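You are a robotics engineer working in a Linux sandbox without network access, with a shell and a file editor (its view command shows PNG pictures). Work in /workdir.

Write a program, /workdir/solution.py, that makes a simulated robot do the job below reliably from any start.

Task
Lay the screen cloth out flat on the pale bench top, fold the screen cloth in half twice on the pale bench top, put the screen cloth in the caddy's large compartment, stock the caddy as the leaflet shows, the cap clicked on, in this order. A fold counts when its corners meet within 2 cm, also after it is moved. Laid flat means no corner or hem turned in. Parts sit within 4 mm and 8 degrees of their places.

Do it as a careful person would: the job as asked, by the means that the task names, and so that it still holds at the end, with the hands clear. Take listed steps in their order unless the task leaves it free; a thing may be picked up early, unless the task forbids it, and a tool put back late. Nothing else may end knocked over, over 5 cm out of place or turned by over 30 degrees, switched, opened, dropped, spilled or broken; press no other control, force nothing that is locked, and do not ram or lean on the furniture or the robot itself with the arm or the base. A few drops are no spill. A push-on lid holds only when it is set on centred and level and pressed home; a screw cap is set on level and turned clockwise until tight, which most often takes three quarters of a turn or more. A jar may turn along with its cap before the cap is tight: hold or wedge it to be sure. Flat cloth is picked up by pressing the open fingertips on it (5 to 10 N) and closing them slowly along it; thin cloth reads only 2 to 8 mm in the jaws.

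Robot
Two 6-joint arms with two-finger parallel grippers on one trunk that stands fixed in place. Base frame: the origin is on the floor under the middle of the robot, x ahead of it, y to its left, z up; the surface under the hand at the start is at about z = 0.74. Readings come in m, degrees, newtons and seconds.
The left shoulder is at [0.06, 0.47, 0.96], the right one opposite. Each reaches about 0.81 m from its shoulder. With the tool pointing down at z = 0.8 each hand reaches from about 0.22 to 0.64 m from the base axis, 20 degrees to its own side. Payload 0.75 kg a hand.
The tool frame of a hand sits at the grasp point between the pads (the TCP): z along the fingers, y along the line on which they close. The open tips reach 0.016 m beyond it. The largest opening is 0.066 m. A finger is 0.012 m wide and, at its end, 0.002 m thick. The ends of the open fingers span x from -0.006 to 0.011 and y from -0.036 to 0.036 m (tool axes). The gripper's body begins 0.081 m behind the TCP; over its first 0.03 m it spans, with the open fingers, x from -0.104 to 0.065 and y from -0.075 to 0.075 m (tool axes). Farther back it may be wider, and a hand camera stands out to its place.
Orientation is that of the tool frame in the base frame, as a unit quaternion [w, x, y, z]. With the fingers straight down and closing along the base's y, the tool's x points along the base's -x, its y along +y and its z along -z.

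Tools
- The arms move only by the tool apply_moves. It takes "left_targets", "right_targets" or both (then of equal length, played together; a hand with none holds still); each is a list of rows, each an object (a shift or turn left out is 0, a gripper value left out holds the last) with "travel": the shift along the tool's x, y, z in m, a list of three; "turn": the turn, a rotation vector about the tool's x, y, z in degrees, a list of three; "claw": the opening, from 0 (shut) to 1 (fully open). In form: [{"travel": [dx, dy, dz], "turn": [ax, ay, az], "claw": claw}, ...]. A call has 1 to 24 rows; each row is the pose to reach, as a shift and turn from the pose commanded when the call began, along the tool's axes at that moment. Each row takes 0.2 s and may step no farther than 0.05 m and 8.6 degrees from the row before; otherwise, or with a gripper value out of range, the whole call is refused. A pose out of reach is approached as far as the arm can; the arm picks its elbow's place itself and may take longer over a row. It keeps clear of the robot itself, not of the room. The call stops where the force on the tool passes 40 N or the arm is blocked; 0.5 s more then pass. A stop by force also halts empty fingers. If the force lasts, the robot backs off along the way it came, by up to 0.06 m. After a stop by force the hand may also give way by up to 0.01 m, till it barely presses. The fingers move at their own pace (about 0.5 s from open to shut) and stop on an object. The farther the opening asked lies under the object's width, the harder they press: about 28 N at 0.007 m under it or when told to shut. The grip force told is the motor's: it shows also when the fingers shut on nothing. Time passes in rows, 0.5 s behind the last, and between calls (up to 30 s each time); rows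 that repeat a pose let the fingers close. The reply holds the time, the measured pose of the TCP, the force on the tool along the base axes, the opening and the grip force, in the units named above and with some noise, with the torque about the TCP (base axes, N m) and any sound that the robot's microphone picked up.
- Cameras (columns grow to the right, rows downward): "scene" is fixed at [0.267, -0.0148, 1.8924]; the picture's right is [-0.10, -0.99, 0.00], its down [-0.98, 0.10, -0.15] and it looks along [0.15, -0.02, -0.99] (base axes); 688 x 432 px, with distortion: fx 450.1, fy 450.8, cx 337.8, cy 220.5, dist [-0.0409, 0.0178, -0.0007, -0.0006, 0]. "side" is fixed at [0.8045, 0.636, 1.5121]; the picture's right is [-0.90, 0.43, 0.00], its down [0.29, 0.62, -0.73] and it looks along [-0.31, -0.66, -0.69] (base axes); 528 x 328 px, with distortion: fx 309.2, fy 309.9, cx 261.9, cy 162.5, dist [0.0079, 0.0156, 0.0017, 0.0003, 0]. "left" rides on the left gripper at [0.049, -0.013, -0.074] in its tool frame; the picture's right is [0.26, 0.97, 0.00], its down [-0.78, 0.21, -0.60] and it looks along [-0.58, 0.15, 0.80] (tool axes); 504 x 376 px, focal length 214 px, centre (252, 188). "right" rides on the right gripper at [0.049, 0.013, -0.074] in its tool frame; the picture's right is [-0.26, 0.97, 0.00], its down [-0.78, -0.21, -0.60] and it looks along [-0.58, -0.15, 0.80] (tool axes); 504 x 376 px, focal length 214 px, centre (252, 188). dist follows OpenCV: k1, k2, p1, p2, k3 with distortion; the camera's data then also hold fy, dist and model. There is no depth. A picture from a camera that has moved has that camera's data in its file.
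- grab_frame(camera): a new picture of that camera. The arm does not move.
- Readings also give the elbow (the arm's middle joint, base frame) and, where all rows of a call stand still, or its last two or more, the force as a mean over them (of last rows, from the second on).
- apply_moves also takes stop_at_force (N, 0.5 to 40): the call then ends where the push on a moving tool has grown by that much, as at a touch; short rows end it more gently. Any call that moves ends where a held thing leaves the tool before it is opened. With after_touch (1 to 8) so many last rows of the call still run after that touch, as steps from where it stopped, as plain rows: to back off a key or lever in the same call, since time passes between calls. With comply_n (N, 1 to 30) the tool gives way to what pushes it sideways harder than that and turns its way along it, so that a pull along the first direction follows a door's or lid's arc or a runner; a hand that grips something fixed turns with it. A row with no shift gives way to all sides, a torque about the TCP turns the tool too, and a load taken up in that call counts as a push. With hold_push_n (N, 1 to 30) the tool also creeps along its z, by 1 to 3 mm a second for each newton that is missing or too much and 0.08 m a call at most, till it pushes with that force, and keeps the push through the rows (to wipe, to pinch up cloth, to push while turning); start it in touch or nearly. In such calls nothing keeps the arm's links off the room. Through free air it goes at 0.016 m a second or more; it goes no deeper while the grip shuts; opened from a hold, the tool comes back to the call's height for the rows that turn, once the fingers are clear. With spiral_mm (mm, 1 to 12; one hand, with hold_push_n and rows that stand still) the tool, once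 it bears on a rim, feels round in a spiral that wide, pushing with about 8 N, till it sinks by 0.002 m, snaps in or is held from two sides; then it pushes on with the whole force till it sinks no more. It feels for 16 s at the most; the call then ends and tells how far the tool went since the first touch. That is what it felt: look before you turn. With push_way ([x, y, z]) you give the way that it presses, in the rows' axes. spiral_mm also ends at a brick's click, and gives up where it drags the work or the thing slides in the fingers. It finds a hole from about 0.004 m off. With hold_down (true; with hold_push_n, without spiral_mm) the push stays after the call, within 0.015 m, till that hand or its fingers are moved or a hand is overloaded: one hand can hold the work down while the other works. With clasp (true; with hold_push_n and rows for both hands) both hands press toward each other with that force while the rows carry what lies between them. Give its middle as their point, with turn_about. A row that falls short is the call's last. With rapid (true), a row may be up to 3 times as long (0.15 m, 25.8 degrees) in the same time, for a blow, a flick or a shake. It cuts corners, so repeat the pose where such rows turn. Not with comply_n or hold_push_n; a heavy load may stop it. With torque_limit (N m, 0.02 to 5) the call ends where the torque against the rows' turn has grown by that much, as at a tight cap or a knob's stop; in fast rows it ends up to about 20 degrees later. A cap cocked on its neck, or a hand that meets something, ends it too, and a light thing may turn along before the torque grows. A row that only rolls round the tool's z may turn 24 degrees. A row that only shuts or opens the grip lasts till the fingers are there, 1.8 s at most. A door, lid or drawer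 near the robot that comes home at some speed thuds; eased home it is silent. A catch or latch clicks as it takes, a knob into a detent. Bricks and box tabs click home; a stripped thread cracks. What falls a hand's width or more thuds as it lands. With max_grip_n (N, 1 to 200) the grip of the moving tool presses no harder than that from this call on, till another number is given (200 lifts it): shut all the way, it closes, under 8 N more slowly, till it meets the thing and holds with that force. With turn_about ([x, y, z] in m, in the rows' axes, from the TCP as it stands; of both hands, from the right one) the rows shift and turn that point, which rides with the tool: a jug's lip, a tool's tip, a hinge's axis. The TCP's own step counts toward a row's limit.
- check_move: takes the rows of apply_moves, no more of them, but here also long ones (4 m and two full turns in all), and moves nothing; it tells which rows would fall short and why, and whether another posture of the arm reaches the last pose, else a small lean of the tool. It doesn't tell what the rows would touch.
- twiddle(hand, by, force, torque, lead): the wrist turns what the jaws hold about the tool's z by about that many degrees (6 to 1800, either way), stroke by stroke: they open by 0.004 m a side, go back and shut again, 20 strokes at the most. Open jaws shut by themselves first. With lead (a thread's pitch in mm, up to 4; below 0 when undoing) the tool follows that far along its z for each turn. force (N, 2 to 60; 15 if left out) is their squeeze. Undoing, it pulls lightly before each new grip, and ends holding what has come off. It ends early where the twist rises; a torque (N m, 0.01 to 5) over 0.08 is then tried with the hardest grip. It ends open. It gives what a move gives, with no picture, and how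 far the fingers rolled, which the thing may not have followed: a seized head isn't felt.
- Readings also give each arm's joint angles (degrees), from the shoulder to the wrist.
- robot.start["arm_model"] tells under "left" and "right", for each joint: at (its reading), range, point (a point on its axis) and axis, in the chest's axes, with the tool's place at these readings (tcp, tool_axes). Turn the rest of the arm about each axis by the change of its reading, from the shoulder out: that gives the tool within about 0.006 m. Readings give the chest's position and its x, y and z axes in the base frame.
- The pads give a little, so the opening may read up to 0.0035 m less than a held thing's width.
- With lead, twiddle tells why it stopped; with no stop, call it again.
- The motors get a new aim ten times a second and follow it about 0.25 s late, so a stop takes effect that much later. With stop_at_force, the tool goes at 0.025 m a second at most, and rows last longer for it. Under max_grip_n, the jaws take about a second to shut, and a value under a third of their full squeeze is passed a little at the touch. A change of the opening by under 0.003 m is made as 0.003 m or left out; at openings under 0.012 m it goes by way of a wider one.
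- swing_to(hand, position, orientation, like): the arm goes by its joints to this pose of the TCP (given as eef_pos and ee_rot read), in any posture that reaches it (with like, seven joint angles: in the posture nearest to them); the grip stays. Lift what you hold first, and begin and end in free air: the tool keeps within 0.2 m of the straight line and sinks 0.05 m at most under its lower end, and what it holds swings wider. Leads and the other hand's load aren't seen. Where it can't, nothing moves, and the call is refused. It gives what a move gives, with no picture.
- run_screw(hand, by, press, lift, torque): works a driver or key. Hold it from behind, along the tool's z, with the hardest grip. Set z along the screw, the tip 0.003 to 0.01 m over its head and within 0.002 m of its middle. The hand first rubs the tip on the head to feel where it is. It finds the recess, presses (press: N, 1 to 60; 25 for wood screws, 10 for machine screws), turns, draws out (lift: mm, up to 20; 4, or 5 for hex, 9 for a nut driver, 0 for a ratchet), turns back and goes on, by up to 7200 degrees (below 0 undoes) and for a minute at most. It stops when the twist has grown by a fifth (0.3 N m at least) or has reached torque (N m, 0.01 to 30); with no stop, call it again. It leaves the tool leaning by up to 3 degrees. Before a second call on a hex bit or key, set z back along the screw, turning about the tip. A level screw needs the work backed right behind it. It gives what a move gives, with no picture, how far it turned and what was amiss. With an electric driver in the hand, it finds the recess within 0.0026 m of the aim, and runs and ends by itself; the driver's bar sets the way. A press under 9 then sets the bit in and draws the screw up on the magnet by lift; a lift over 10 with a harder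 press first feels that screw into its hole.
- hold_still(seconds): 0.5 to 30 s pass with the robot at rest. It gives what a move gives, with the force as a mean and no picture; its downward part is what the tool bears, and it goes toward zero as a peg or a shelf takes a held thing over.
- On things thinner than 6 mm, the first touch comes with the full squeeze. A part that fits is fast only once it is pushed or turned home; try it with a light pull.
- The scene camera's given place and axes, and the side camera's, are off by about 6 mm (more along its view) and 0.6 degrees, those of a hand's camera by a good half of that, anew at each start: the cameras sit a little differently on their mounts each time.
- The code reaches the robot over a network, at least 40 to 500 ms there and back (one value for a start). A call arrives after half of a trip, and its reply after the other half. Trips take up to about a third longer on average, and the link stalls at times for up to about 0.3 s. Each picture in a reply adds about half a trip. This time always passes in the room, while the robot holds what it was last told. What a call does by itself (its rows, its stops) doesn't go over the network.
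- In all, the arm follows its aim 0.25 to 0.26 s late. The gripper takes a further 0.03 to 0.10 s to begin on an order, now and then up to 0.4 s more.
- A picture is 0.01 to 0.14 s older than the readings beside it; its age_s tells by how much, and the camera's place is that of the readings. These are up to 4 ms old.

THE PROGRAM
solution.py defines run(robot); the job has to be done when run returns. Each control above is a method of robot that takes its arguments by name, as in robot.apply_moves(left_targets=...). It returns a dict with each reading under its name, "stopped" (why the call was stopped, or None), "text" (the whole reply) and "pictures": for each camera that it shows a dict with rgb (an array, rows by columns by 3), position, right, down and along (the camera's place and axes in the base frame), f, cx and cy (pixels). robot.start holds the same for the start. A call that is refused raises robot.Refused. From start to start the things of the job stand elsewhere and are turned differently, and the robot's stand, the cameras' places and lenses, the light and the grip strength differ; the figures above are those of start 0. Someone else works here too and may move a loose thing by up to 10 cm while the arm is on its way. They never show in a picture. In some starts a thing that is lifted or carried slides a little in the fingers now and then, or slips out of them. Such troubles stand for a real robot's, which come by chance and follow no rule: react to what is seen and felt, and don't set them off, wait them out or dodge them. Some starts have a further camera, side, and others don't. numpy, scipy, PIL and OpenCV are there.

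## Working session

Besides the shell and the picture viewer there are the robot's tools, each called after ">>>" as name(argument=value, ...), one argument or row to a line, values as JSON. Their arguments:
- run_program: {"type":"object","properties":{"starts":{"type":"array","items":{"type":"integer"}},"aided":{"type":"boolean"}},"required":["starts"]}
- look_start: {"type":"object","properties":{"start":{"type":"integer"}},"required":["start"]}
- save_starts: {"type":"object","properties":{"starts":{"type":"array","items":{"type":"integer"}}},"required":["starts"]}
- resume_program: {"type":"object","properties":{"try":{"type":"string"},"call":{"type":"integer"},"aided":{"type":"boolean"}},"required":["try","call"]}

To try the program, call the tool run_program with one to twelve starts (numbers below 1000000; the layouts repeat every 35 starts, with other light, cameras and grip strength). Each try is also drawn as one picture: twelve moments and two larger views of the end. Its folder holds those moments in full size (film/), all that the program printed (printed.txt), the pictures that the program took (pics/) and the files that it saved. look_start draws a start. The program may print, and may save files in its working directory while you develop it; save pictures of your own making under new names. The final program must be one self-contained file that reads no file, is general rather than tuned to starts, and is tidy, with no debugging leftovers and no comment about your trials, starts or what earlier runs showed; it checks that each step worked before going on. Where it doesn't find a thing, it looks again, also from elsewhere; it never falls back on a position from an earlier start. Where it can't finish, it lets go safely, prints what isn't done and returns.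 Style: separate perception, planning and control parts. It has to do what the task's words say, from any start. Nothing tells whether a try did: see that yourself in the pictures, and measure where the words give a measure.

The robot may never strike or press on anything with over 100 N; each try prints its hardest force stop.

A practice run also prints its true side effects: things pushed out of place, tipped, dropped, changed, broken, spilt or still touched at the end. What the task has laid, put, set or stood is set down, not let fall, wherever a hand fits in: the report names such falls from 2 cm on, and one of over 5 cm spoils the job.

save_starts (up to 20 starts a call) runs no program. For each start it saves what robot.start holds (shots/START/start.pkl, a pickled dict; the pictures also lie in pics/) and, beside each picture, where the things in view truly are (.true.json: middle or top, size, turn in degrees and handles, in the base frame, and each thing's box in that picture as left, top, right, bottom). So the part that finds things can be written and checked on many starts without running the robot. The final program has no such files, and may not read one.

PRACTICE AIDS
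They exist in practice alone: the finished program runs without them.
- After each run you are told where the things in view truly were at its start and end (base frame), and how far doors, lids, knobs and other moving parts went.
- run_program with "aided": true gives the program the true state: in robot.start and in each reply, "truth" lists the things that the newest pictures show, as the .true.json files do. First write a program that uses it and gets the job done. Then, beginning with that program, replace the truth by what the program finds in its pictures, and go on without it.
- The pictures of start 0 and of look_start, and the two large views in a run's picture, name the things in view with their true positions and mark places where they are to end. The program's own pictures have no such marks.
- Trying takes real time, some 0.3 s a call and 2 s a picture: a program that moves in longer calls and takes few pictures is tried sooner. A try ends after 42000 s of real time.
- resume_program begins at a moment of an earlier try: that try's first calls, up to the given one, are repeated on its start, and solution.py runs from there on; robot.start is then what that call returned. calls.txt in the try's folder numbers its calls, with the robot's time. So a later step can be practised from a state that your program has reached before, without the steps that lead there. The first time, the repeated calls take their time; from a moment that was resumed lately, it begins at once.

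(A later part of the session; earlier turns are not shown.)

View /workdir/view/a.png

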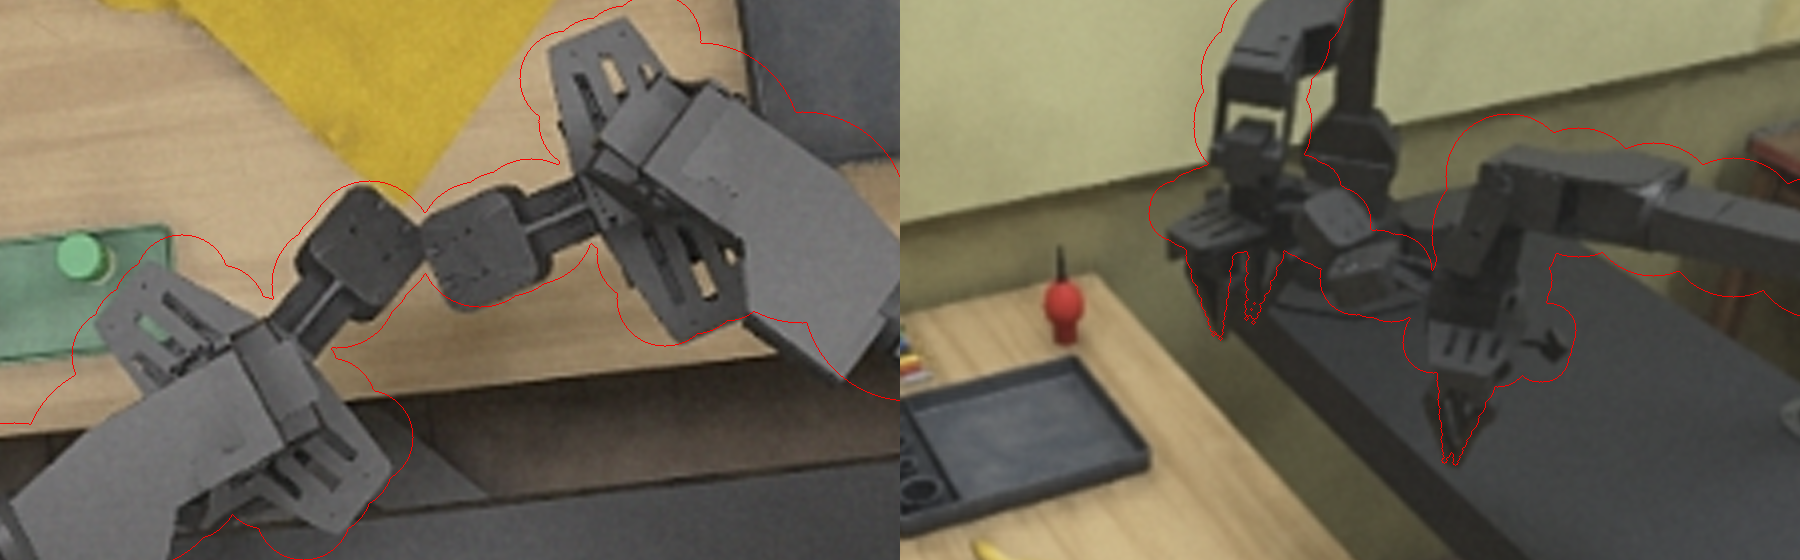

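```bash
cd /workdir/dev; cat >> x.py <<'E'
def reaching(rig,side,tip,yaw,least=0):
    for lean in np.arange(least,86,1.0):
        p=Pose.with_tip(tip,leaning(side,tip,yaw,lean))
        if reach_left(rig.arms[side].errors,p)>1.5: return p
    raise Trouble('reach %s %s'%(side,tip))
def pinch_axes(rig,side,xy,yaw):
    for lean in np.arange(0,46,2.0):
        if all(reach_left(rig.arms[side].errors,P(xy,z,hand_axes(yaw,lean)))>1 for z in (0.735,0.8,0.92)): print(side,'lean',lean); return (xy,hand_axes(yaw,lean))
    raise Trouble('pinch reach %s %s'%(side,xy))
def bar(rig,mid,z,d,h=-90,rel=(0,180)):
    u=direction(h); mid=np.array(mid)
    return {'left':reaching(rig,'left',at_height(mid-u*d/2,z),h+rel[0]),'right':reaching(rig,'right',at_height(mid+u*d/2,z),h+rel[1])}
def bars(rig,keys,rel=(0,180),step=0.03):
    """keys: (x,y,z,d,h)"""
    out=[]
    keys=np.array(keys,float)
    for a,b in zip(keys,keys[1:]):
        n=int(max(length(b[:3]-a[:3])/step,abs(b[4]-a[4])/6))+1
        out+=[bar(rig,k[:2],k[2],k[3],k[4],rel) for k in np.linspace(a,b,n+1)[1:]]
    paths={s:[o[s] for o in out] for s in SIDES}
    print('apart',paths_apart(paths),len(out))
    r=rig.play(paths)
    if 'short' in r['text']: print(r['text'][-400:])
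    return r
E
cat > e5.py <<'E'
def run(robot):
    rig=begin(robot,'008_start0/tri.pkl')
    a,b=np.array([0.364,-0.095]),np.array([0.578,-0.281]); u=unit(b-a); n=np.array([-u[1],u[0]])
    L=a+0.018*u+0.006*n; R=b-0.022*u+0.006*n; d=length(L-R); h=heading(u)
    pinch(rig,{'left':pinch_axes(rig,'left',L,h),'right':pinch_axes(rig,'right',R,h+180)},opening=0.035,pics='c')
    m=(L+R)/2
    both(rig,bar(rig,m,0.82,d,h))
    bars(rig,[(*m,0.82,d,h),(*m,0.92,d,h),(0.50,-0.14,1.06,d,-90)]); [say(rig,'hang',s) for s in SIDES]; snap(rig,'hang',['side'])
    for k in (1,2,3):
        both(rig,bar(rig,(0.50,-0.14),1.06,d+0.008*k),speed=0.2); print('gap',gap(rig),d+0.008*k)
        if gap(rig)<d+0.008*k-0.004: break
    snap(rig,'taut',['side']); d=gap(rig)-0.004
    checkpoint(rig,'taut',d=d)
    bars(rig,[(0.50,-0.14,1.06,d,-90),(0.59,-0.13,1.04,d,-90),(0.58,-0.13,1.0,d,-90),(0.45,-0.13,0.84,d,-90),(0.33,-0.13,0.77,d,-90),(0.285,-0.13,0.748,d,-90)]); [say(rig,'laid',s) for s in SIDES]
    snap(rig,'laid',SIDES)
    rig.grip({s:0.04 for s in SIDES},rows=1); home(rig); say(rig,'home','left'); top(rig,'flat'); snap(rig,'flat',['side'])
    checkpoint(rig,'flat')
E
sed -i "s/,rig.reply\['stopped'\] or ''/,rig.reply['stopped'] or '',rig.reply['text'][-200:] if 'short' in rig.reply['text'] else ''/" dbg.py
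python3 build.py dbg.py x.py e5.py
```

```text
(no output)
```

>>> resume_program(
  try="008_start0",
  call=100,
  aided=true,
)

```text
start 0: the program ran to its end; ended at 260 s after 26 calls; force stops 0; side effects: none; picture: runs/011_start0/film.png
truly, at the start (base frame, m): screen cloth middle [0.488, 0.124, 0.759], its own corners [[0.597, 0.109, 0.745], [0.553, 0.144, 0.741], [0.482, 0.215, 0.745], [0.432, -0.009, 0.767]], 31% lying open; pale bench top top [0.645, -0.14, 0.74], turned 90.0 degrees; caddy's large compartment top [0.464, -0.435, 0.744], turned -90.0 degrees; screen cleaner middle [0.41, 0.305, 0.799], turned 159.0 degrees; dusting brush middle [0.33, 0.185, 0.8], turned -90.0 degrees; swab tube middle [0.348, 0.106, 0.789], turned -46.0 degrees; air bulb middle [0.304, -0.095, 0.801], turned -39.0 degrees; pump cap middle [0.425, 0.205, 0.755], turned 130.0 degrees; supplies tray middle [0.33, 0.18, 0.749], turned -90.0 degrees
truly, at the end (base frame, m): screen cloth middle [0.446, -0.233, 0.75], its own corners [[0.466, -0.206, 0.741], [0.531, -0.191, 0.742], [0.494, -0.242, 0.743], [0.276, -0.285, 0.756]], 49% lying open; pale bench top top [0.645, -0.14, 0.74], turned 90.0 degrees; caddy's large compartment top [0.464, -0.435, 0.744], turned -90.0 degrees; screen cleaner middle [0.41, 0.305, 0.799], turned 159.0 degrees; dusting brush middle [0.33, 0.185, 0.8], turned -90.0 degrees; swab tube middle [0.348, 0.106, 0.789], turned -46.0 degrees; air bulb middle [0.344, -0.62, 0.801], turned -124.0 degrees; pump cap middle [0.425, 0.205, 0.755], turned 130.0 degrees; supplies tray middle [0.33, 0.18, 0.749], turned -90.0 degrees
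788  6.8795] w 0.0352 F [-4.8  9.1  7.5]   [[0.366, -0.099, 0.741], [0.522, 0.092, 0.755], [0.405, -0.059, 0.748], [0.569, -0.264, 0.765]] 0.48
down t 224.5 real 8 tip [ 0.5658 -0.2632  0.7409] err [ 0.4489 -1.178   4.8981] w 0.0349 F [-5.5 -2.3  9. ]   [[0.366, -0.099, 0.741], [0.522, 0.092, 0.755], [0.405, -0.059, 0.748], [0.569, -0.264, 0.765]] 0.48
shut t 229.1 real 23 tip [ 0.3849 -0.106   0.7429] err [ 3.4268 -3.723   6.9103] w 0.0 F [-1.5  6.9  4.9]   [[0.362, -0.108, 0.741], [0.533, 0.091, 0.755], [0.403, -0.063, 0.748], [0.575, -0.268, 0.765]] 0.51
shut t 229.1 real 23 tip [ 0.568  -0.2617  0.7417] err [2.7084 0.3611 5.7085] w 0.0026 F [-1.2 -0.3  8.6]   [[0.362, -0.108, 0.741], [0.533, 0.091, 0.755], [0.403, -0.063, 0.748], [0.575, -0.268, 0.765]] 0.51
up t 230.8 real 27 tip [ 0.3826 -0.1039  0.7804] err [ 1.0671 -1.6366  5.3974] w 0.0 F [  4.5 -10.   -3.2]   [[0.361, -0.109, 0.741], [0.533, 0.091, 0.755], [0.404, -0.064, 0.749], [0.573, -0.268, 0.798]] 0.51
up t 230.8 real 27 tip [ 0.5657 -0.2625  0.775 ] err [ 0.4105 -0.4682 -0.0449] w 0.0026 F [ 1.8  1.  -3.5]   [[0.361, -0.109, 0.741], [0.533, 0.091, 0.755], [0.404, -0.064, 0.749], [0.573, -0.268, 0.798]] 0.51
apart 0.041671246165207836 13
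hang t 237.4 real 40 tip [ 0.4992 -0.0179  1.0617] err [-0.8027  0.3065  1.7244] w 0.0 F [ 0.  -2.2 -2.5]   [[0.461, -0.214, 0.815], [0.537, -0.165, 0.755], [0.446, -0.273, 0.834], [0.504, -0.273, 1.081]] 0.15
hang t 237.4 real 40 tip [ 0.4995 -0.2628  1.0588] err [-0.5431 -1.0623 -1.164 ] w 0.0026 F [ 1.1  1.6 -2.4]   [[0.461, -0.214, 0.815], [0.537, -0.165, 0.755], [0.446, -0.273, 0.834], [0.504, -0.273, 1.081]] 0.15
gap 0.25188382694032185 0.25153483031204465
gap 0.2582636161242176 0.25953483031204466
gap 0.2672655348691184 0.26753483031204467
CHECKPOINT taut call 117 t 243.4
apart 0.019265534869118403 20
laid t 248.5 real 65 tip [0.2854 0.0013 0.7478] err [ 0.3926 -0.3697 -0.2171] w 0.0 F [ 3.6 -8.1 -3.7]   [[0.466, -0.206, 0.741], [0.531, -0.191, 0.742], [0.494, -0.242, 0.742], [0.283, -0.279, 0.773]] 0.48
laid t 248.5 real 65 tip [ 0.2855 -0.2626  0.7473] err [ 0.5322 -1.0127 -0.6876] w 0.0026 F [ 3.6  3.7 -3.2]   [[0.466, -0.206, 0.741], [0.531, -0.191, 0.742], [0.494, -0.242, 0.742], [0.283, -0.279, 0.773]] 0.48
home t 257.1 real 77 tip [0.0697 0.2313 1.0251] err [ 1.4187 -2.3681  0.5547] w 0.04 F [ 0.5 -4.   1.8]   [[0.466, -0.206, 0.741], [0.531, -0.191, 0.742], [0.494, -0.242, 0.743], [0.276, -0.285, 0.756]] 0.49
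CHECKPOINT flat call 126 t 259.9
```

```bash
cd /workdir/dev; python3 show.py last 's0*' 5 384
```

```text
(no output)
```

View /workdir/view/a.png

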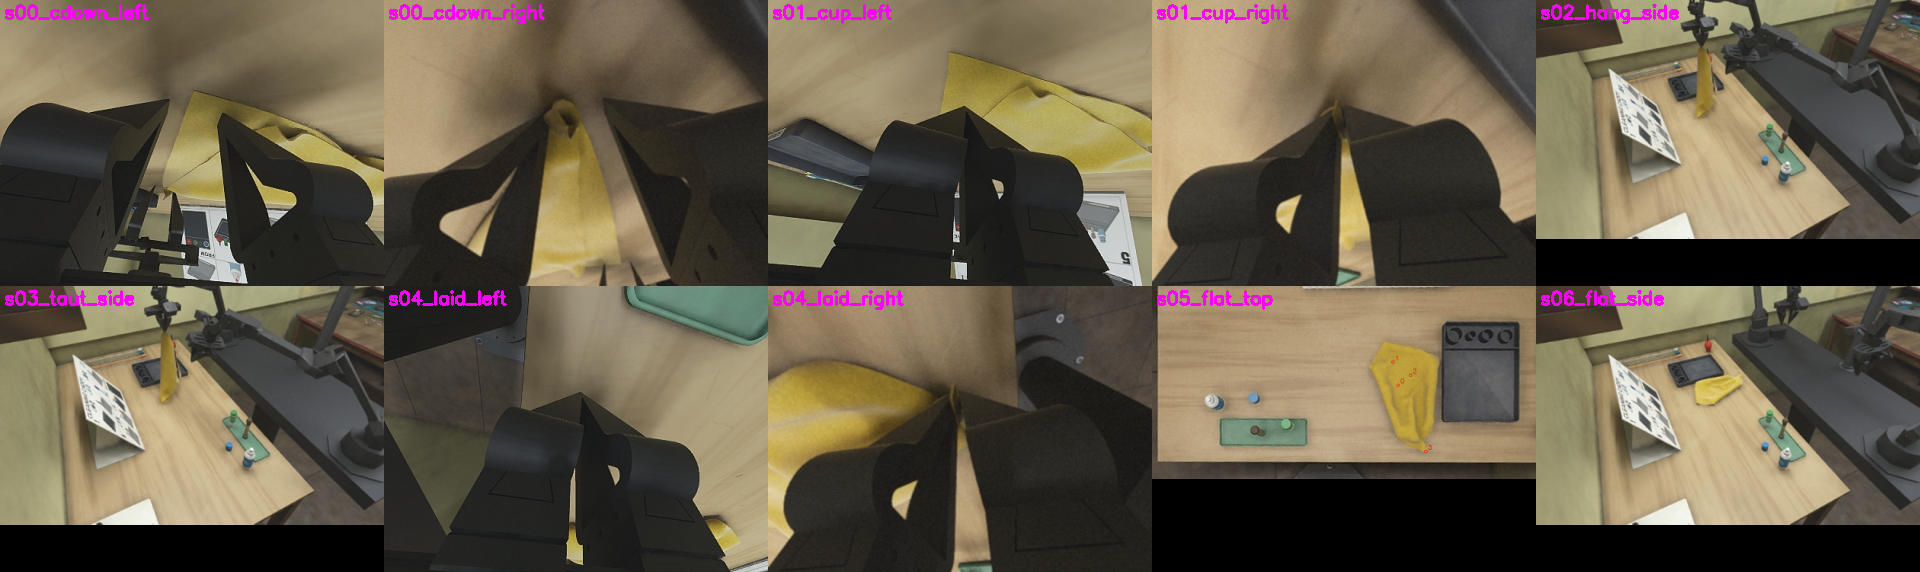

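```bash
cd /workdir/dev; sed -i 's/L=a+0.018\*u+0.006\*n/L=a+0.012*u+0.024*n/' e5.py; sed -i "s/    m=(L+R)\/2/    m=(L+R)\/2; h=heading(R-L)\n    if rig.arms['left'].width<0.0005: return/" e5.py; python3 build.py dbg.py x.py e5.py
```

```text
(no output)
```

>>> resume_program(
  try="008_start0",
  call=100,
  aided=true,
)

```text
start 0: the program ran to its end; ended at 261 s after 26 calls; force stops 0; side effects: none; picture: runs/012_start0/film.png
truly, at the start (base frame, m): screen cloth middle [0.488, 0.124, 0.759], its own corners [[0.597, 0.109, 0.745], [0.553, 0.144, 0.741], [0.482, 0.215, 0.745], [0.432, -0.009, 0.767]], 31% lying open; pale bench top top [0.645, -0.14, 0.74], turned 90.0 degrees; caddy's large compartment top [0.464, -0.435, 0.744], turned -90.0 degrees; screen cleaner middle [0.41, 0.305, 0.799], turned 159.0 degrees; dusting brush middle [0.33, 0.185, 0.8], turned -90.0 degrees; swab tube middle [0.348, 0.106, 0.789], turned -46.0 degrees; air bulb middle [0.304, -0.095, 0.801], turned -39.0 degrees; pump cap middle [0.425, 0.205, 0.755], turned 130.0 degrees; supplies tray middle [0.33, 0.18, 0.749], turned -90.0 degrees
truly, at the end (base frame, m): screen cloth middle [0.39, -0.129, 0.744], its own corners [[0.253, 0.002, 0.741], [0.522, 0.008, 0.755], [0.514, -0.146, 0.748], [0.277, -0.262, 0.778]], 78% lying open; pale bench top top [0.645, -0.14, 0.74], turned 90.0 degrees; caddy's large compartment top [0.464, -0.435, 0.744], turned -90.0 degrees; screen cleaner middle [0.41, 0.305, 0.799], turned 159.0 degrees; dusting brush middle [0.33, 0.185, 0.8], turned -90.0 degrees; swab tube middle [0.348, 0.106, 0.789], turned -46.0 degrees; air bulb middle [0.344, -0.62, 0.801], turned -124.0 degrees; pump cap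 middle [0.425, 0.205, 0.755], turned 130.0 degrees; supplies tray middle [0.33, 0.18, 0.749], turned -90.0 degrees
lean 20.0
right lean 0.0
down t 224.4 real 8 tip [ 0.3911 -0.086   0.7425] err [ 2.2958 -1.257   6.4954] w 0.0352 F [-5.1  9.3  7.2]   [[0.366, -0.099, 0.741], [0.522, 0.092, 0.755], [0.405, -0.059, 0.748], [0.568, -0.266, 0.764]] 0.48
down t 224.4 real 8 tip [ 0.5669 -0.2623  0.7408] err [ 1.5878 -0.2532  4.8268] w 0.0349 F [-3.9 -1.6  8.6]   [[0.366, -0.099, 0.741], [0.522, 0.092, 0.755], [0.405, -0.059, 0.748], [0.568, -0.266, 0.764]] 0.48
shut t 229.0 real 22 tip [ 0.3922 -0.089   0.7428] err [ 3.3836 -4.2903  6.8473] w 0.0026 F [-0.9  6.   5.8]   [[0.369, -0.09, 0.741], [0.531, 0.091, 0.756], [0.401, -0.064, 0.755], [0.574, -0.267, 0.765]] 0.47
shut t 229.0 real 22 tip [ 0.5687 -0.2608  0.7419] err [3.3596 1.2758 5.8856] w 0.0026 F [1.4 1.  9.6]   [[0.369, -0.09, 0.741], [0.531, 0.091, 0.756], [0.401, -0.064, 0.755], [0.574, -0.267, 0.765]] 0.47
up t 230.8 real 26 tip [ 0.3907 -0.0868  0.7803] err [ 1.9035 -2.0829  5.268 ] w 0.0026 F [ 4.5 -9.4 -3.2]   [[0.369, -0.085, 0.77], [0.531, 0.091, 0.755], [0.399, -0.06, 0.774], [0.572, -0.266, 0.797]] 0.46
up t 230.8 real 26 tip [ 0.5645 -0.2599  0.7746] err [-0.8331  2.1579 -0.4293] w 0.0026 F [ 0.3  1.5 -4.2]   [[0.369, -0.085, 0.77], [0.531, 0.091, 0.755], [0.399, -0.06, 0.774], [0.572, -0.266, 0.797]] 0.46
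apart 0.04140952011783313 12
hang t 237.2 real 40 tip [ 0.4964 -0.017   1.062 ] err [-3.61   -2.0792  1.9693] w 0.0026 F [  8.  -10.7   3.9]   [[0.486, -0.003, 1.051], [0.558, -0.006, 0.828], [0.507, -0.129, 0.848], [0.503, -0.274, 1.082]] 0.15
hang t 237.2 real 40 tip [ 0.499  -0.2635  1.0591] err [-0.9876  1.5969 -0.8629] w 0.0026 F [ 0.2  1.7 -3. ]   [[0.486, -0.003, 1.051], [0.558, -0.006, 0.828], [0.507, -0.129, 0.848], [0.503, -0.274, 1.082]] 0.15
gap 0.2486844468628205 0.2581831959561795
CHECKPOINT taut call 115 t 241.0
apart 0.0006844468628205008 20
laid t 246.2 real 58 tip [ 0.2821 -0.0103  0.7496] err [-2.8762 -2.6135  1.645 ] w 0.0026 F [ 4.4 -9.4 -3.8]   [[0.268, 0.005, 0.754], [0.522, 0.008, 0.755], [0.511, -0.144, 0.749], [0.283, -0.266, 0.775]] 0.73
laid t 246.2 real 58 tip [ 0.2867 -0.2495  0.7504] err [1.675  2.8427 2.4121] w 0.0026 F [2.7 3.3 0.3]   [[0.268, 0.005, 0.754], [0.522, 0.008, 0.755], [0.511, -0.144, 0.749], [0.283, -0.266, 0.775]] 0.73
home t 258.1 real 71 tip [0.0689 0.2353 1.0225] err [ 0.5967  1.6195 -1.9656] w 0.0397 F [ 0.2 -1.9 -0.4]   [[0.253, 0.002, 0.741], [0.522, 0.008, 0.755], [0.514, -0.146, 0.748], [0.277, -0.262, 0.778]] 0.78
CHECKPOINT flat call 126 t 260.8
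```

```bash
cd /workdir/dev; python3 show.py last 's0*' 5 384
```

```text
(no output)
```

View /workdir/view/a.png

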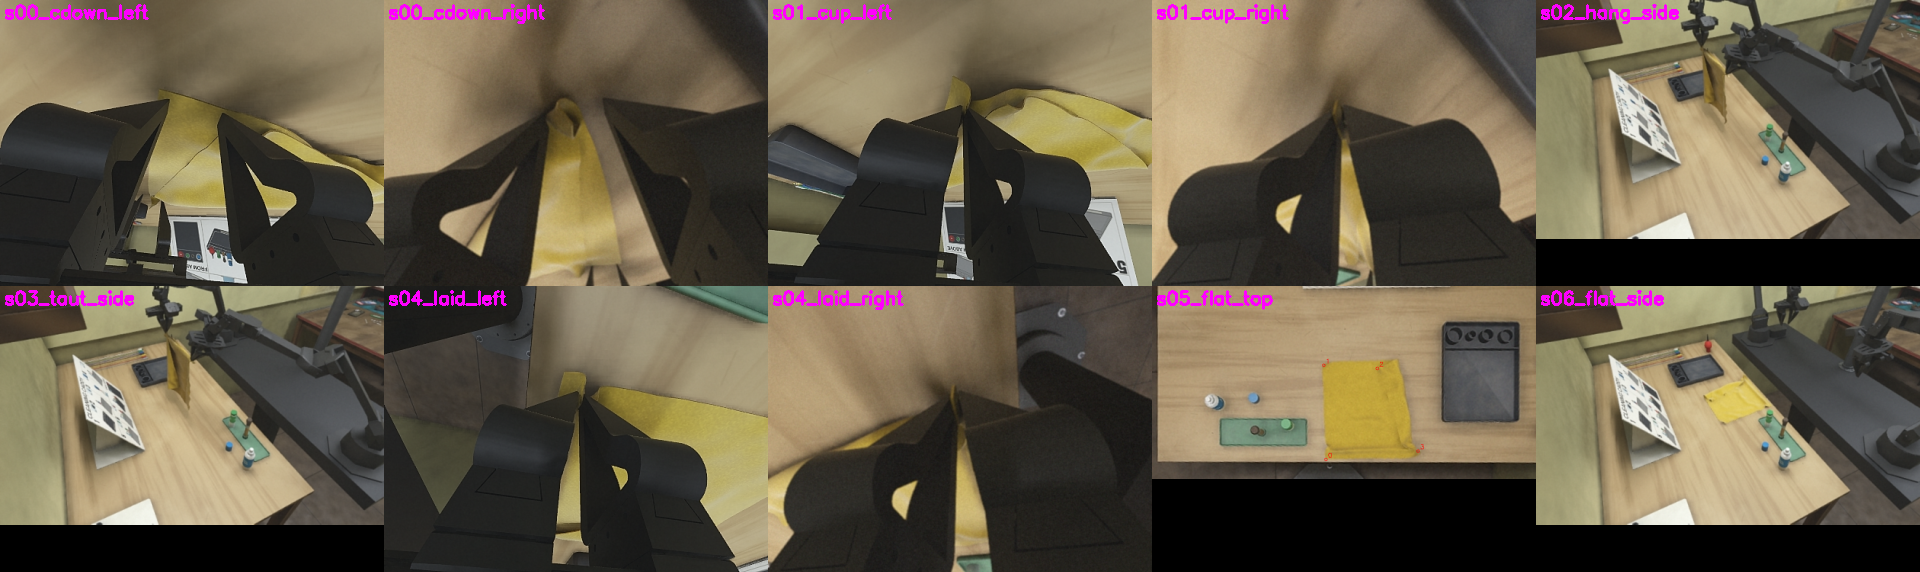

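```bash
cd /workdir/dev; python3 - <<'E'
from util import *
a=np.array(Image.open('../runs/012_start0/s05_flat_top.png'))[115:350,305:540]
b=np.array(Image.open('../runs/012_start0/s06_flat_side.png'))[110:200,215:335]
c=np.array(Image.open('../runs/012_start0/s03_taut_side.png'))[50:180,190:290]
d=np.array(Image.open('../runs/008_start0/s04_tri_top.png'))[80:290,250:540]
f=lambda i:cv2.resize(i,None,fx=480/max(i.shape[:2]),fy=480/max(i.shape[:2]),interpolation=cv2.INTER_CUBIC)
sheet([f(a),f(b),f(c),f(d)],4,'a')
E
```

```text
(no output)
```

View /workdir/view/a.png

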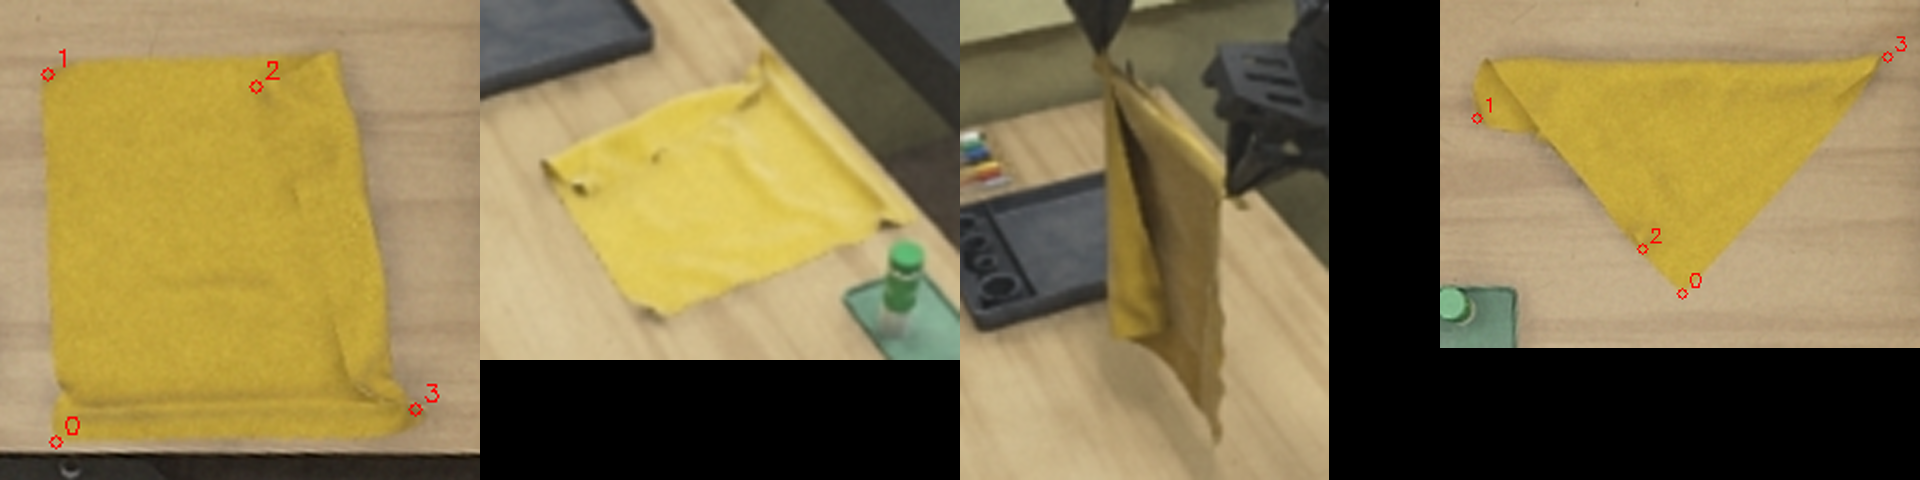

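```bash
cd /workdir/dev; cat >> x.py <<'E'
def spread(rig,sides,opening=0.04,press=0.002,rows=8):
    g={s:rig.arms[s].goal for s in sides}; g={s:P(p.tip,0.74-press,p.axes) for s,p in g.items()}
    both(rig,g,speed=0.05)
    rig.play({s:[p.shifted([0,0,0.0002*(k%2)]) for k in range(rows+2)] for s,p in g.items()},{s:np.linspace(0,opening,rows+1)[1:] for s in sides})
    [say(rig,'spread',s) for s in sides]
def zoom(rig,tag,side=True):
    v=rig.look('scene',2); o=see_cloth(v); m=o.middle
    top(rig,tag,v,lo=m-0.19,hi=m+0.19,cell=0.0008); print('area',o.area,thing(rig,'screen cloth'))
    if side:
        w=View(rig.robot.grab_frame(camera='side')['pictures']['side']); c=w.project(at_height(m,0.74)).astype(int)
        Image.fromarray(cv2.resize(w.rgb[max(0,c[1]-60):c[1]+60,max(0,c[0]-75):c[0]+75],None,fx=4,fy=4,interpolation=cv2.INTER_CUBIC)).save('s%02d_%s_side.png'%(NP[0]-1,tag))
    return o
E
cat > e7.py <<'E'
def run(robot):
    rig=begin(robot,'012_start0/flat.pkl')
    a,b=np.array([0.531,0.012]),np.array([0.253,0.004]); u=unit(b-a); n=np.array([-u[1],u[0]])
    L=a+0.014*u+0.024*n; R=b-0.012*u+0.024*n; d=length(L-R); h=heading(u)%360-360
    for dev in (0,20,30,40,50,60):
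        try: l=pinch_axes(rig,'left',L,h+180-dev); break
        except Trouble: pass
    print('dev',dev); rel=(180-dev,180)
    pinch(rig,{'left':l,'right':pinch_axes(rig,'right',R,h+180)},opening=0.035,pics='c')
    m=(L+R)/2
    if rig.arms['left'].width<0.0005: return
    both(rig,bar(rig,m,0.82,d,h,rel))
    bars(rig,[(*m,0.82,d,h),(*m,0.95,d,h),(0.45,-0.10,1.06,d,-120)],rel); 
    both(rig,bar(rig,(0.50,-0.13),1.06,d,-90,(120,180))); [say(rig,'hang',s) for s in SIDES]; snap(rig,'hang',['side']); print(gap(rig),d)
    checkpoint(rig,'taut',d=d)
E
python3 - <<'E'
from lib import *
exec(open('x.py').read())
for side,xy in (('left',(0.517,-0.012)),('right',(0.265,-0.02))):
    for yaw in range(-180,180,20):
        ok=[l for l in range(-25,46,2) if all(reach_left(ArmErrors(side),P(xy,z,hand_axes(yaw,l)))>1 for z in (0.735,0.8,0.92))]
        print(side,yaw,min(ok,key=abs) if ok else None,end='; ')
    print()
E
```

```text
left -180 None; left -160 None; left -140 None; left -120 None; left -100 None; left -80 31; left -60 25; left -40 25; left -20 27; left 0 None; left 20 None; left 40 None; left 60 None; left 80 None; left 100 None; left 120 -23; left 140 None; left 160 -25; 
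right -180 -1; right -160 -1; right -140 -1; right -120 None; right -100 -1; right -80 -1; right -60 -1; right -40 -1; right -20 -1; right 0 -1; right 20 -1; right 40 -1; right 60 -1; right 80 -1; right 100 -1; right 120 -1; right 140 -1; right 160 -1; 
```

```bash
cd /workdir; cat > src/31_plan_hands.py <<'E'


# ======================================================================================
# Planning: pinches, and ways for one or two hands that hold the cloth
# ======================================================================================

PINCH_OPENING = 0.035
ROW_STEP = 0.03


def reaching(errors, tip, yaw, least=0.0):
    """The most upright pose that brings the fingertips to a point; None out of reach."""
    pose_at = lambda lean: Pose.with_tip(tip, leaning(errors.side, tip, yaw, lean))
    spare = lambda lean: reach_left(errors, pose_at(lean)) - 1.5
    for lean in np.arange(least, 91, 6.0):
        if spare(lean) >= 0:
            return pose_at(lean if lean == least else brentq(spare, lean - 6, lean, xtol=0.2))
    return None


def filled_in(keys, turning=6.0):
    """Rows from key to key; a key is x, y, z, a heading, and anything else that changes evenly."""
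    keys = np.array(keys, float)
    counts = np.maximum(length(np.diff(keys[:, :3], axis=0)) / ROW_STEP, abs(np.diff(keys[:, 3])) / turning).astype(int) + 1
    return np.vstack([np.linspace(a, b, count + 1)[1:] for a, b, count in zip(keys, keys[1:], counts)])


def hand_path(errors, rows):
    """Poses for rows of x, y, z and yaw; None if one is out of reach."""
    path = []
    for row in rows:
        path.append(reaching(errors, np.array(row[:3]), row[3]))
        if path[-1] is None:
            return None
    return path


def bar_paths(errors, rows, twists):
    """Poses of both hands for rows that give the line between their tips: its middle, heading and length."""
    paths = {}
    for side in SIDES:
        paths[side] = hand_path(errors[side], [[*(row[:2] + MIRROR[side] * row[4] / 2 * direction(row[3])), row[2],
                                                row[3] + twists[side]] for row in np.array(rows, float)])
        if paths[side] is None:
            return None
    return paths


def paths_clear(paths, solids, margin=0.004):
    """Whether hands with shut fingers keep clear of each other and of the solids."""
    if paths is None or (len(paths) == 2 and paths_apart(paths) < 0.008):
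        return False
    return all(clearance(hand_balls(pose, 0.004), solids) > margin for path in paths.values() for pose in path)


@dataclass
class Spot:
    """A place on the cloth to pinch. The fingers raise a ridge with this heading, give or take the slack."""
    place: np.ndarray
    ridge: float
    slack: float = 30.0
    opening: float = PINCH_OPENING


@dataclass
class Pinch:
    """A way to pinch a spot: the pose with both fingertips on the bench."""
    pose: Pose
    yaw: float
    opening: float
    cost: float

    def above(self, height):
        return self.pose.shifted(UP * height)


def pinches(errors, spot, solids):
    """The ways for one hand to pinch a spot, best first."""
    found, radial = [], heading(spot.place - SHOULDER[errors.side][:2])
    for flip, off in itertools.product((0, 180), np.arange(-90, 90, 10.0)):
        if abs(off) > spot.slack:
            continue
        yaw = radial + wrap(spot.ridge + flip + off - radial)
        for lean in (0, 8, 15, -10, 21, 26, -20, 31, 36, 40):
            option = Pinch(Pose.with_tip(at_height(spot.place, BENCH_Z), hand_axes(yaw, lean)), yaw, spot.opening,
                           (off / 30) ** 2 + (lean / 35) ** 2 + (abs(yaw - radial) / 200) ** 2)
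            if (all(reach_left(errors, option.above(height)) > 0.5 for height in (-0.004, SAFE_Z - BENCH_Z))
                    and all(clearance(hand_balls(option.above(height), spot.opening + 0.004), solids) > 0.003
                            for height in (0, 0.02, 0.05, 0.08))):
                found.append(option)
                break
    return sorted(found, key=lambda option: option.cost)


def pinch_pairs(errors, spots, solids):
    """The ways to pinch two spots, the first with the left hand, best first."""
    left, right = (pinches(errors[side], spot, solids) for side, spot in zip(SIDES, spots))
    for pair in sorted(itertools.product(left, right), key=lambda pair: pair[0].cost + pair[1].cost):
        if arms_apart({side: option.pose for side, option in zip(SIDES, pair)}) > 0.015:
            yield dict(zip(SIDES, pair))


def bar_between(grips):
    """The key of the line between two pinches, and each hand's yaw against that line."""
    left, right = (grips[side].pose.tip for side in SIDES)
    way = -90 + wrap(heading(right - left) + 90)
    return np.r_[(left + right) / 2, way, length(right - left)], {side: grips[side].yaw - way for side in SIDES}
E
sed -i 's/from scipy.optimize import least_squares/from scipy.optimize import brentq, least_squares/' src/00_head.py
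python3 - <<'E'
s=open('/workdir/src/50_control.py').read()
s=s.replace('''    def swing(self, side, pose):''','''    @property
    def errors(self):
        return {side: arm.errors for side, arm in self.arms.items()}

    def swing(self, side, pose):''')
old=s[s.index('    def travel('):s.index('    def settle(')]
s=s.replace(old,'''    def glide(self, goals, speed=0.15, openings=None, **options):
        """Take each hand named straight to its goal, all in the same time."""
        count = max(rows_needed(self.arms[side].goal, goal, speed) for side, goal in goals.items())
        return self.play({side: straight(self.arms[side].goal, goal, count=count) for side, goal in goals.items()},
                         openings, **options)

'''+old)
open('/workdir/src/50_control.py','w').write(s)
E
cd dev; cat >> x.py <<'E'
def solids0(): return [Solid(np.array([0.5,-0.435]),0.776,0,(0.14,0.106)),Solid(np.array([0.33,0.18]),0.758,0,(0.04,0.125)),Solid(np.array([0.33,0.185]),0.856,0.012),Solid(np.array([0.348,0.106]),0.834,0.014)]
def do_pinch(rig,grips,press=0.004,rows=8,pics=None,lift=0.035):
    rig.travel({s:g.above(0.16) for s,g in grips.items()},openings={s:g.opening for s,g in grips.items()})
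    rig.glide({s:g.above(0.015) for s,g in grips.items()},0.2)
    paths={s:[g.above(h) for h in np.linspace(0.015,-press,5)[1:]]+[g.above(-press+0.0002*(k%2)) for k in range(rows+5)] for s,g in grips.items()}
    rig.play(paths,{s:np.r_[[g.opening]*6,np.linspace(g.opening,0,rows+1)[1:]] for s,g in grips.items()})
    for s in grips: say(rig,'shut',s)
    rig.glide({s:g.above(lift) for s,g in grips.items()},0.1)
    print('WIDTH',{s:rig.arms[s].width for s in grips})
    if pics: snap(rig,pics,list(grips))
    return all(rig.arms[s].width>0.0006 for s in grips)
E
cat > e7.py <<'E'
def run(robot):
    rig=begin(robot,'012_start0/flat.pkl')
    a,b=np.array([0.531,0.012]),np.array([0.253,0.004]); u=unit(b-a); n=np.array([-u[1],u[0]])
    L=a+0.014*u+0.024*n; R=b-0.012*u+0.024*n; S=solids0(); t=time.time()
    for grips in pinch_pairs(rig.errors,[Spot(L,heading(u)),Spot(R,heading(u))],S):
        k,tw=bar_between(grips); d=k[4]
        up=[(*k[:2],0.775,k[3],d),(*k[:2],0.9,k[3],d-0.004),(0.45,-0.09,1.05,-110,d-0.004),(0.57,-0.12,1.05,-90,d-0.002)]
        down=[up[-1],(0.585,-0.12,1.01,-90,d),(0.46,-0.12,0.845,-90,d),(0.34,-0.12,0.77,-90,d),(0.295,-0.12,0.748,-90,d)]
        if paths_clear(bar_paths(rig.errors,up+down,tw),S):
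            p1,p2=bar_paths(rig.errors,filled_in(up),tw),bar_paths(rig.errors,filled_in(down),tw)
            if paths_clear(p1,S) and paths_clear(p2,S): break
    else: print('no plan'); return
    print({s:(g.yaw,g.cost) for s,g in grips.items()},time.time()-t)
    if not do_pinch(rig,grips,pics='d'): return
    rig.play(p1); print(gap(rig),d); say(rig,'hang','left'); snap(rig,'hang',['side'])
    rig.play(p2); say(rig,'laid','left'); snap(rig,'laid',SIDES)
    checkpoint(rig,'laid')
    spread(rig,SIDES); snap(rig,'spread',SIDES); home(rig); zoom(rig,'flat'); checkpoint(rig,'flat')
E
python3 build.py dbg.py x.py e7.py
```

```text
(no output)
```

>>> resume_program(
  try="012_start0",
  call=126,
  aided=true,
)

```text
start 0: the program crashed; ended at 261 s after 0 calls; force stops 0; side effects: none; picture: runs/013_start0/film.png
truly, at the start (base frame, m): screen cloth middle [0.488, 0.124, 0.759], its own corners [[0.597, 0.109, 0.745], [0.553, 0.144, 0.741], [0.482, 0.215, 0.745], [0.432, -0.009, 0.767]], 31% lying open; pale bench top top [0.645, -0.14, 0.74], turned 90.0 degrees; caddy's large compartment top [0.464, -0.435, 0.744], turned -90.0 degrees; screen cleaner middle [0.41, 0.305, 0.799], turned 159.0 degrees; dusting brush middle [0.33, 0.185, 0.8], turned -90.0 degrees; swab tube middle [0.348, 0.106, 0.789], turned -46.0 degrees; air bulb middle [0.304, -0.095, 0.801], turned -39.0 degrees; pump cap middle [0.425, 0.205, 0.755], turned 130.0 degrees; supplies tray middle [0.33, 0.18, 0.749], turned -90.0 degrees
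truly, at the end (base frame, m): screen cloth middle [0.39, -0.129, 0.744], its own corners [[0.253, 0.002, 0.741], [0.522, 0.008, 0.755], [0.514, -0.146, 0.748], [0.277, -0.262, 0.778]], 78% lying open; pale bench top top [0.645, -0.14, 0.74], turned 90.0 degrees; caddy's large compartment top [0.464, -0.435, 0.744], turned -90.0 degrees; screen cleaner middle [0.41, 0.305, 0.799], turned 159.0 degrees; dusting brush middle [0.33, 0.185, 0.8], turned -90.0 degrees; swab tube middle [0.348, 0.106, 0.789], turned -46.0 degrees; air bulb middle [0.344, -0.62, 0.801], turned -124.0 degrees; pump cap middle [0.425, 0.205, 0.755], turned 130.0 degrees; supplies tray middle [0.33, 0.18, 0.749], turned -90.0 degrees
Traceback (most recent call last):
  File "solution.py", line 1246, in run
    if paths_clear(bar_paths(rig.errors,up+down,tw),S):
                   ~~~~~~~~~^^^^^^^^^^^^^^^^^^^^^^^
  File "solution.py", line 768, in bar_paths
    paths[side] = hand_path(errors[side], [[*(row[:2] + MIRROR[side] * row[4] / 2 * direction(row[3])), row[2],
                  ~~~~~~~~~^^^^^^^^^^^^^^^^^^^^^^^^^^^^^^^^^^^^^^^^^^^^^^^^^^^^^^^^^^^^^^^^^^^^^^^^^^^^^^^^^^^^
  File "solution.py", line 758, in hand_path
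    path.append(reaching(errors, np.array(row[:3]), row[3]))
                ~~~~~~~~^^^^^^^^^^^^^^^^^^^^^^^^^^^^^^^^^^^
TypeError: reaching() missing 1 required positional argument: 'yaw'
```

```bash
cd /workdir/dev; python3 show.py last 's0*' 5 384
```

```text
Traceback (most recent call last):
  File "/workdir/dev/show.py", line 11, in <module>
    sheet(ims,cols,'a',[os.path.basename(f)[:-4] for f in fs])
    ~~~~~^^^^^^^^^^^^^^^^^^^^^^^^^^^^^^^^^^^^^^^^^^^^^^^^^^^^^
  File "/workdir/dev/util.py", line 15, in sheet
    h=max(i.shape[0] for i in ims); w=max(i.shape[1] for i in ims)
ValueError: max() iterable argument is empty
```

View /workdir/view/a.png

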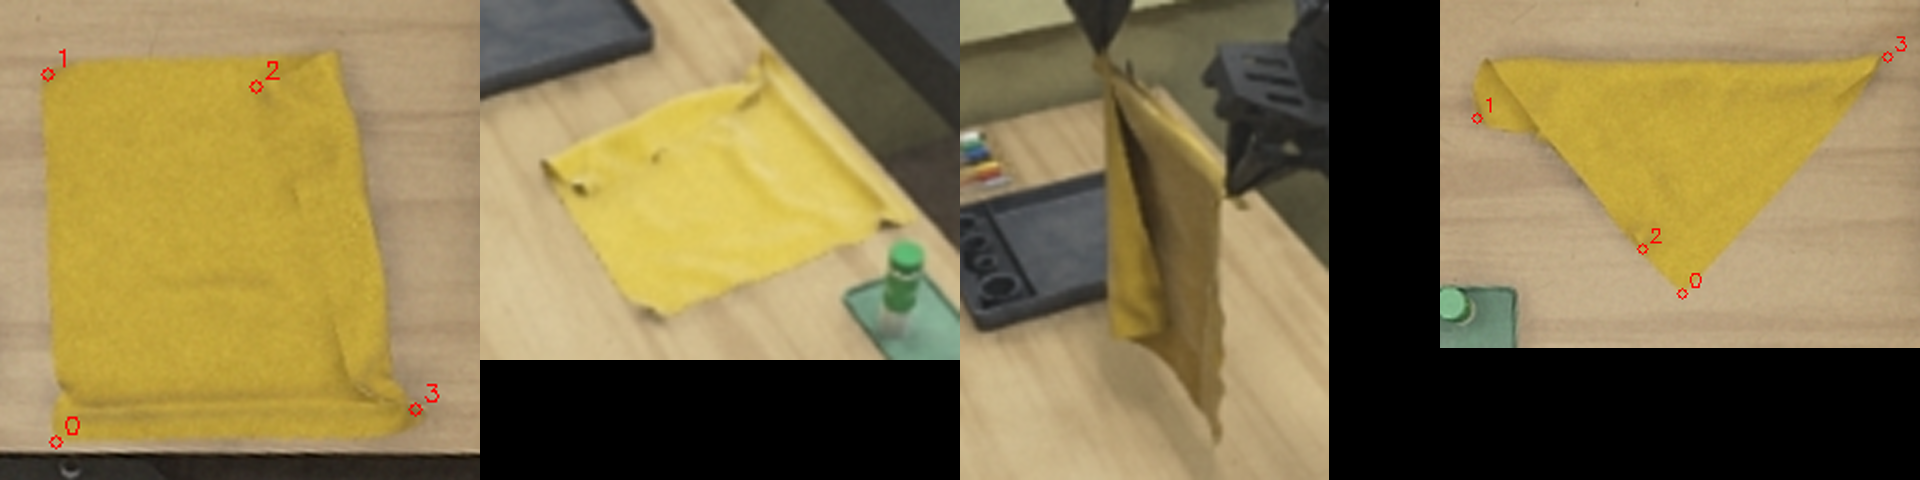

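```bash
cd /workdir/dev; python3 - <<'E'
s=open('x.py').read()
a=s.index('def reaching'); b=s.index('def spread')
s=s[:a]+s[b:]
a=s.index('def leaned'); b=s.index('def gap')
s=s[:a]+s[b:]
a=s.index('def pinch('); b=s.index('def home')
s=s[:a]+s[b:]
open('x.py','w').write(s)
E
python3 build.py dbg.py x.py e7.py; cat > dry.py <<'E'
import sys,pickle,types
src=open('/workdir/solution.py').read(); g={'__name__':'x'}; exec(compile(src,'solution.py','exec'),g)
class Stop(Exception): pass
class R:
    start=pickle.load(open('/workdir/shots/0/start.pkl','rb')); Refused=Stop
    def __getattr__(s,k):
        def f(**kw): print('first call',k); sys.exit()
        return f
g['run'](R())
E
python3 dry.py
```

```text
{'left': (np.float64(-18.351655495103863), np.float64(1.2487492906337618)), 'right': (np.float64(-8.35165549510387), np.float64(0.24728912473137377))} 0.10243439674377441
first call apply_moves
```

>>> resume_program(
  try="012_start0",
  call=126,
  aided=true,
)

```text
start 0: the program ran to its end; ended at 312 s after 24 calls; force stops 0; side effects: none; picture: runs/014_start0/film.png
truly, at the start (base frame, m): screen cloth middle [0.488, 0.124, 0.759], its own corners [[0.597, 0.109, 0.745], [0.553, 0.144, 0.741], [0.482, 0.215, 0.745], [0.432, -0.009, 0.767]], 31% lying open; pale bench top top [0.645, -0.14, 0.74], turned 90.0 degrees; caddy's large compartment top [0.464, -0.435, 0.744], turned -90.0 degrees; screen cleaner middle [0.41, 0.305, 0.799], turned 159.0 degrees; dusting brush middle [0.33, 0.185, 0.8], turned -90.0 degrees; swab tube middle [0.348, 0.106, 0.789], turned -46.0 degrees; air bulb middle [0.304, -0.095, 0.801], turned -39.0 degrees; pump cap middle [0.425, 0.205, 0.755], turned 130.0 degrees; supplies tray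 middle [0.33, 0.18, 0.749], turned -90.0 degrees
truly, at the end (base frame, m): screen cloth middle [0.401, -0.122, 0.742], its own corners [[0.264, -0.264, 0.741], [0.258, 0.02, 0.747], [0.552, 0.016, 0.742], [0.537, -0.277, 0.741]], 96% lying open; pale bench top top [0.645, -0.14, 0.74], turned 90.0 degrees; caddy's large compartment top [0.464, -0.435, 0.744], turned -90.0 degrees; screen cleaner middle [0.41, 0.305, 0.799], turned 159.0 degrees; dusting brush middle [0.33, 0.185, 0.8], turned -90.0 degrees; swab tube middle [0.348, 0.106, 0.789], turned -46.0 degrees; air bulb middle [0.344, -0.62, 0.801], turned -124.0 degrees; pump cap middle [0.425, 0.205, 0.755], turned 130.0 degrees; supplies tray middle [0.33, 0.18, 0.749], turned -90.0 degrees
{'left': (np.float64(-18.351655495103863), np.float64(1.2487492906337618)), 'right': (np.float64(-8.35165549510387), np.float64(0.24728912473137377))} 0.10126042366027832
shut t 272.9 real 14 tip [ 0.5206 -0.0171  0.7444] err [ 2.9556 -4.7532  8.3626] w 0.0022 F [ 1.2 -2.8  5.8]   [[0.249, -0.013, 0.74], [0.527, -0.006, 0.742], [0.521, -0.141, 0.749], [0.263, -0.22, 0.777]] 0.75
shut t 272.9 real 14 tip [ 0.2664 -0.0175  0.7405] err [0.6751 2.1381 4.4585] w 0.0042 F [0.2 1.1 8.5]   [[0.249, -0.013, 0.74], [0.527, -0.006, 0.742], [0.521, -0.141, 0.749], [0.263, -0.22, 0.777]] 0.75
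WIDTH {'left': 0.0022, 'right': 0.0022}
0.249628829631685 0.252115084092992
hang t 282.8 real 39 tip [0.5715 0.004  1.0491] err [ 1.5383 -1.0199 -0.8623] w 0.0022 F [ 3.6 -3.   1.5]   [[0.574, -0.262, 1.04], [0.564, 0.0, 1.032], [0.611, 0.013, 0.796], [0.634, -0.257, 0.808]] 0.16
laid t 287.6 real 52 tip [0.2952 0.0045 0.7504] err [ 0.1541 -1.5698  2.4381] w 0.0022 F [ 3.9 -8.4 -2.5]   [[0.291, -0.269, 0.746], [0.28, 0.009, 0.741], [0.551, 0.017, 0.741], [0.541, -0.277, 0.741]] 0.91
CHECKPOINT laid call 139 t 290.2
spread t 294.6 real 68 tip [0.2964 0.0052 0.7402] err [ 1.3675 -0.8193  2.0268] w 0.0394 F [0.4 0.7 2.6]   [[0.272, -0.265, 0.741], [0.258, 0.012, 0.744], [0.552, 0.015, 0.742], [0.536, -0.278, 0.741]] 0.94
spread t 294.6 real 68 tip [ 0.2938 -0.2464  0.7386] err [-1.1809 -0.3143  0.4082] w 0.04 F [0.1 0.7 4. ]   [[0.272, -0.265, 0.741], [0.258, 0.012, 0.744], [0.552, 0.015, 0.742], [0.536, -0.278, 0.741]] 0.94
area 0.08222519733734401 {'name': 'screen cloth', 'centre': [0.401, -0.122, 0.742], 'corners': [[0.264, -0.264, 0.741], [0.537, -0.277, 0.741], [0.552, 0.016, 0.742], [0.258, 0.02, 0.747]], 'top_z': 0.754, 'own_corners': [[0.264, -0.264, 0.741], [0.258, 0.02, 0.747], [0.552, 0.016, 0.742], [0.537, -0.277, 0.741]], 'lies_open': 0.96}
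CHECKPOINT flat call 150 t 311.4
```

```bash
cd /workdir/dev; python3 show.py last 's0*' 5 384
```

```text
(no output)
```

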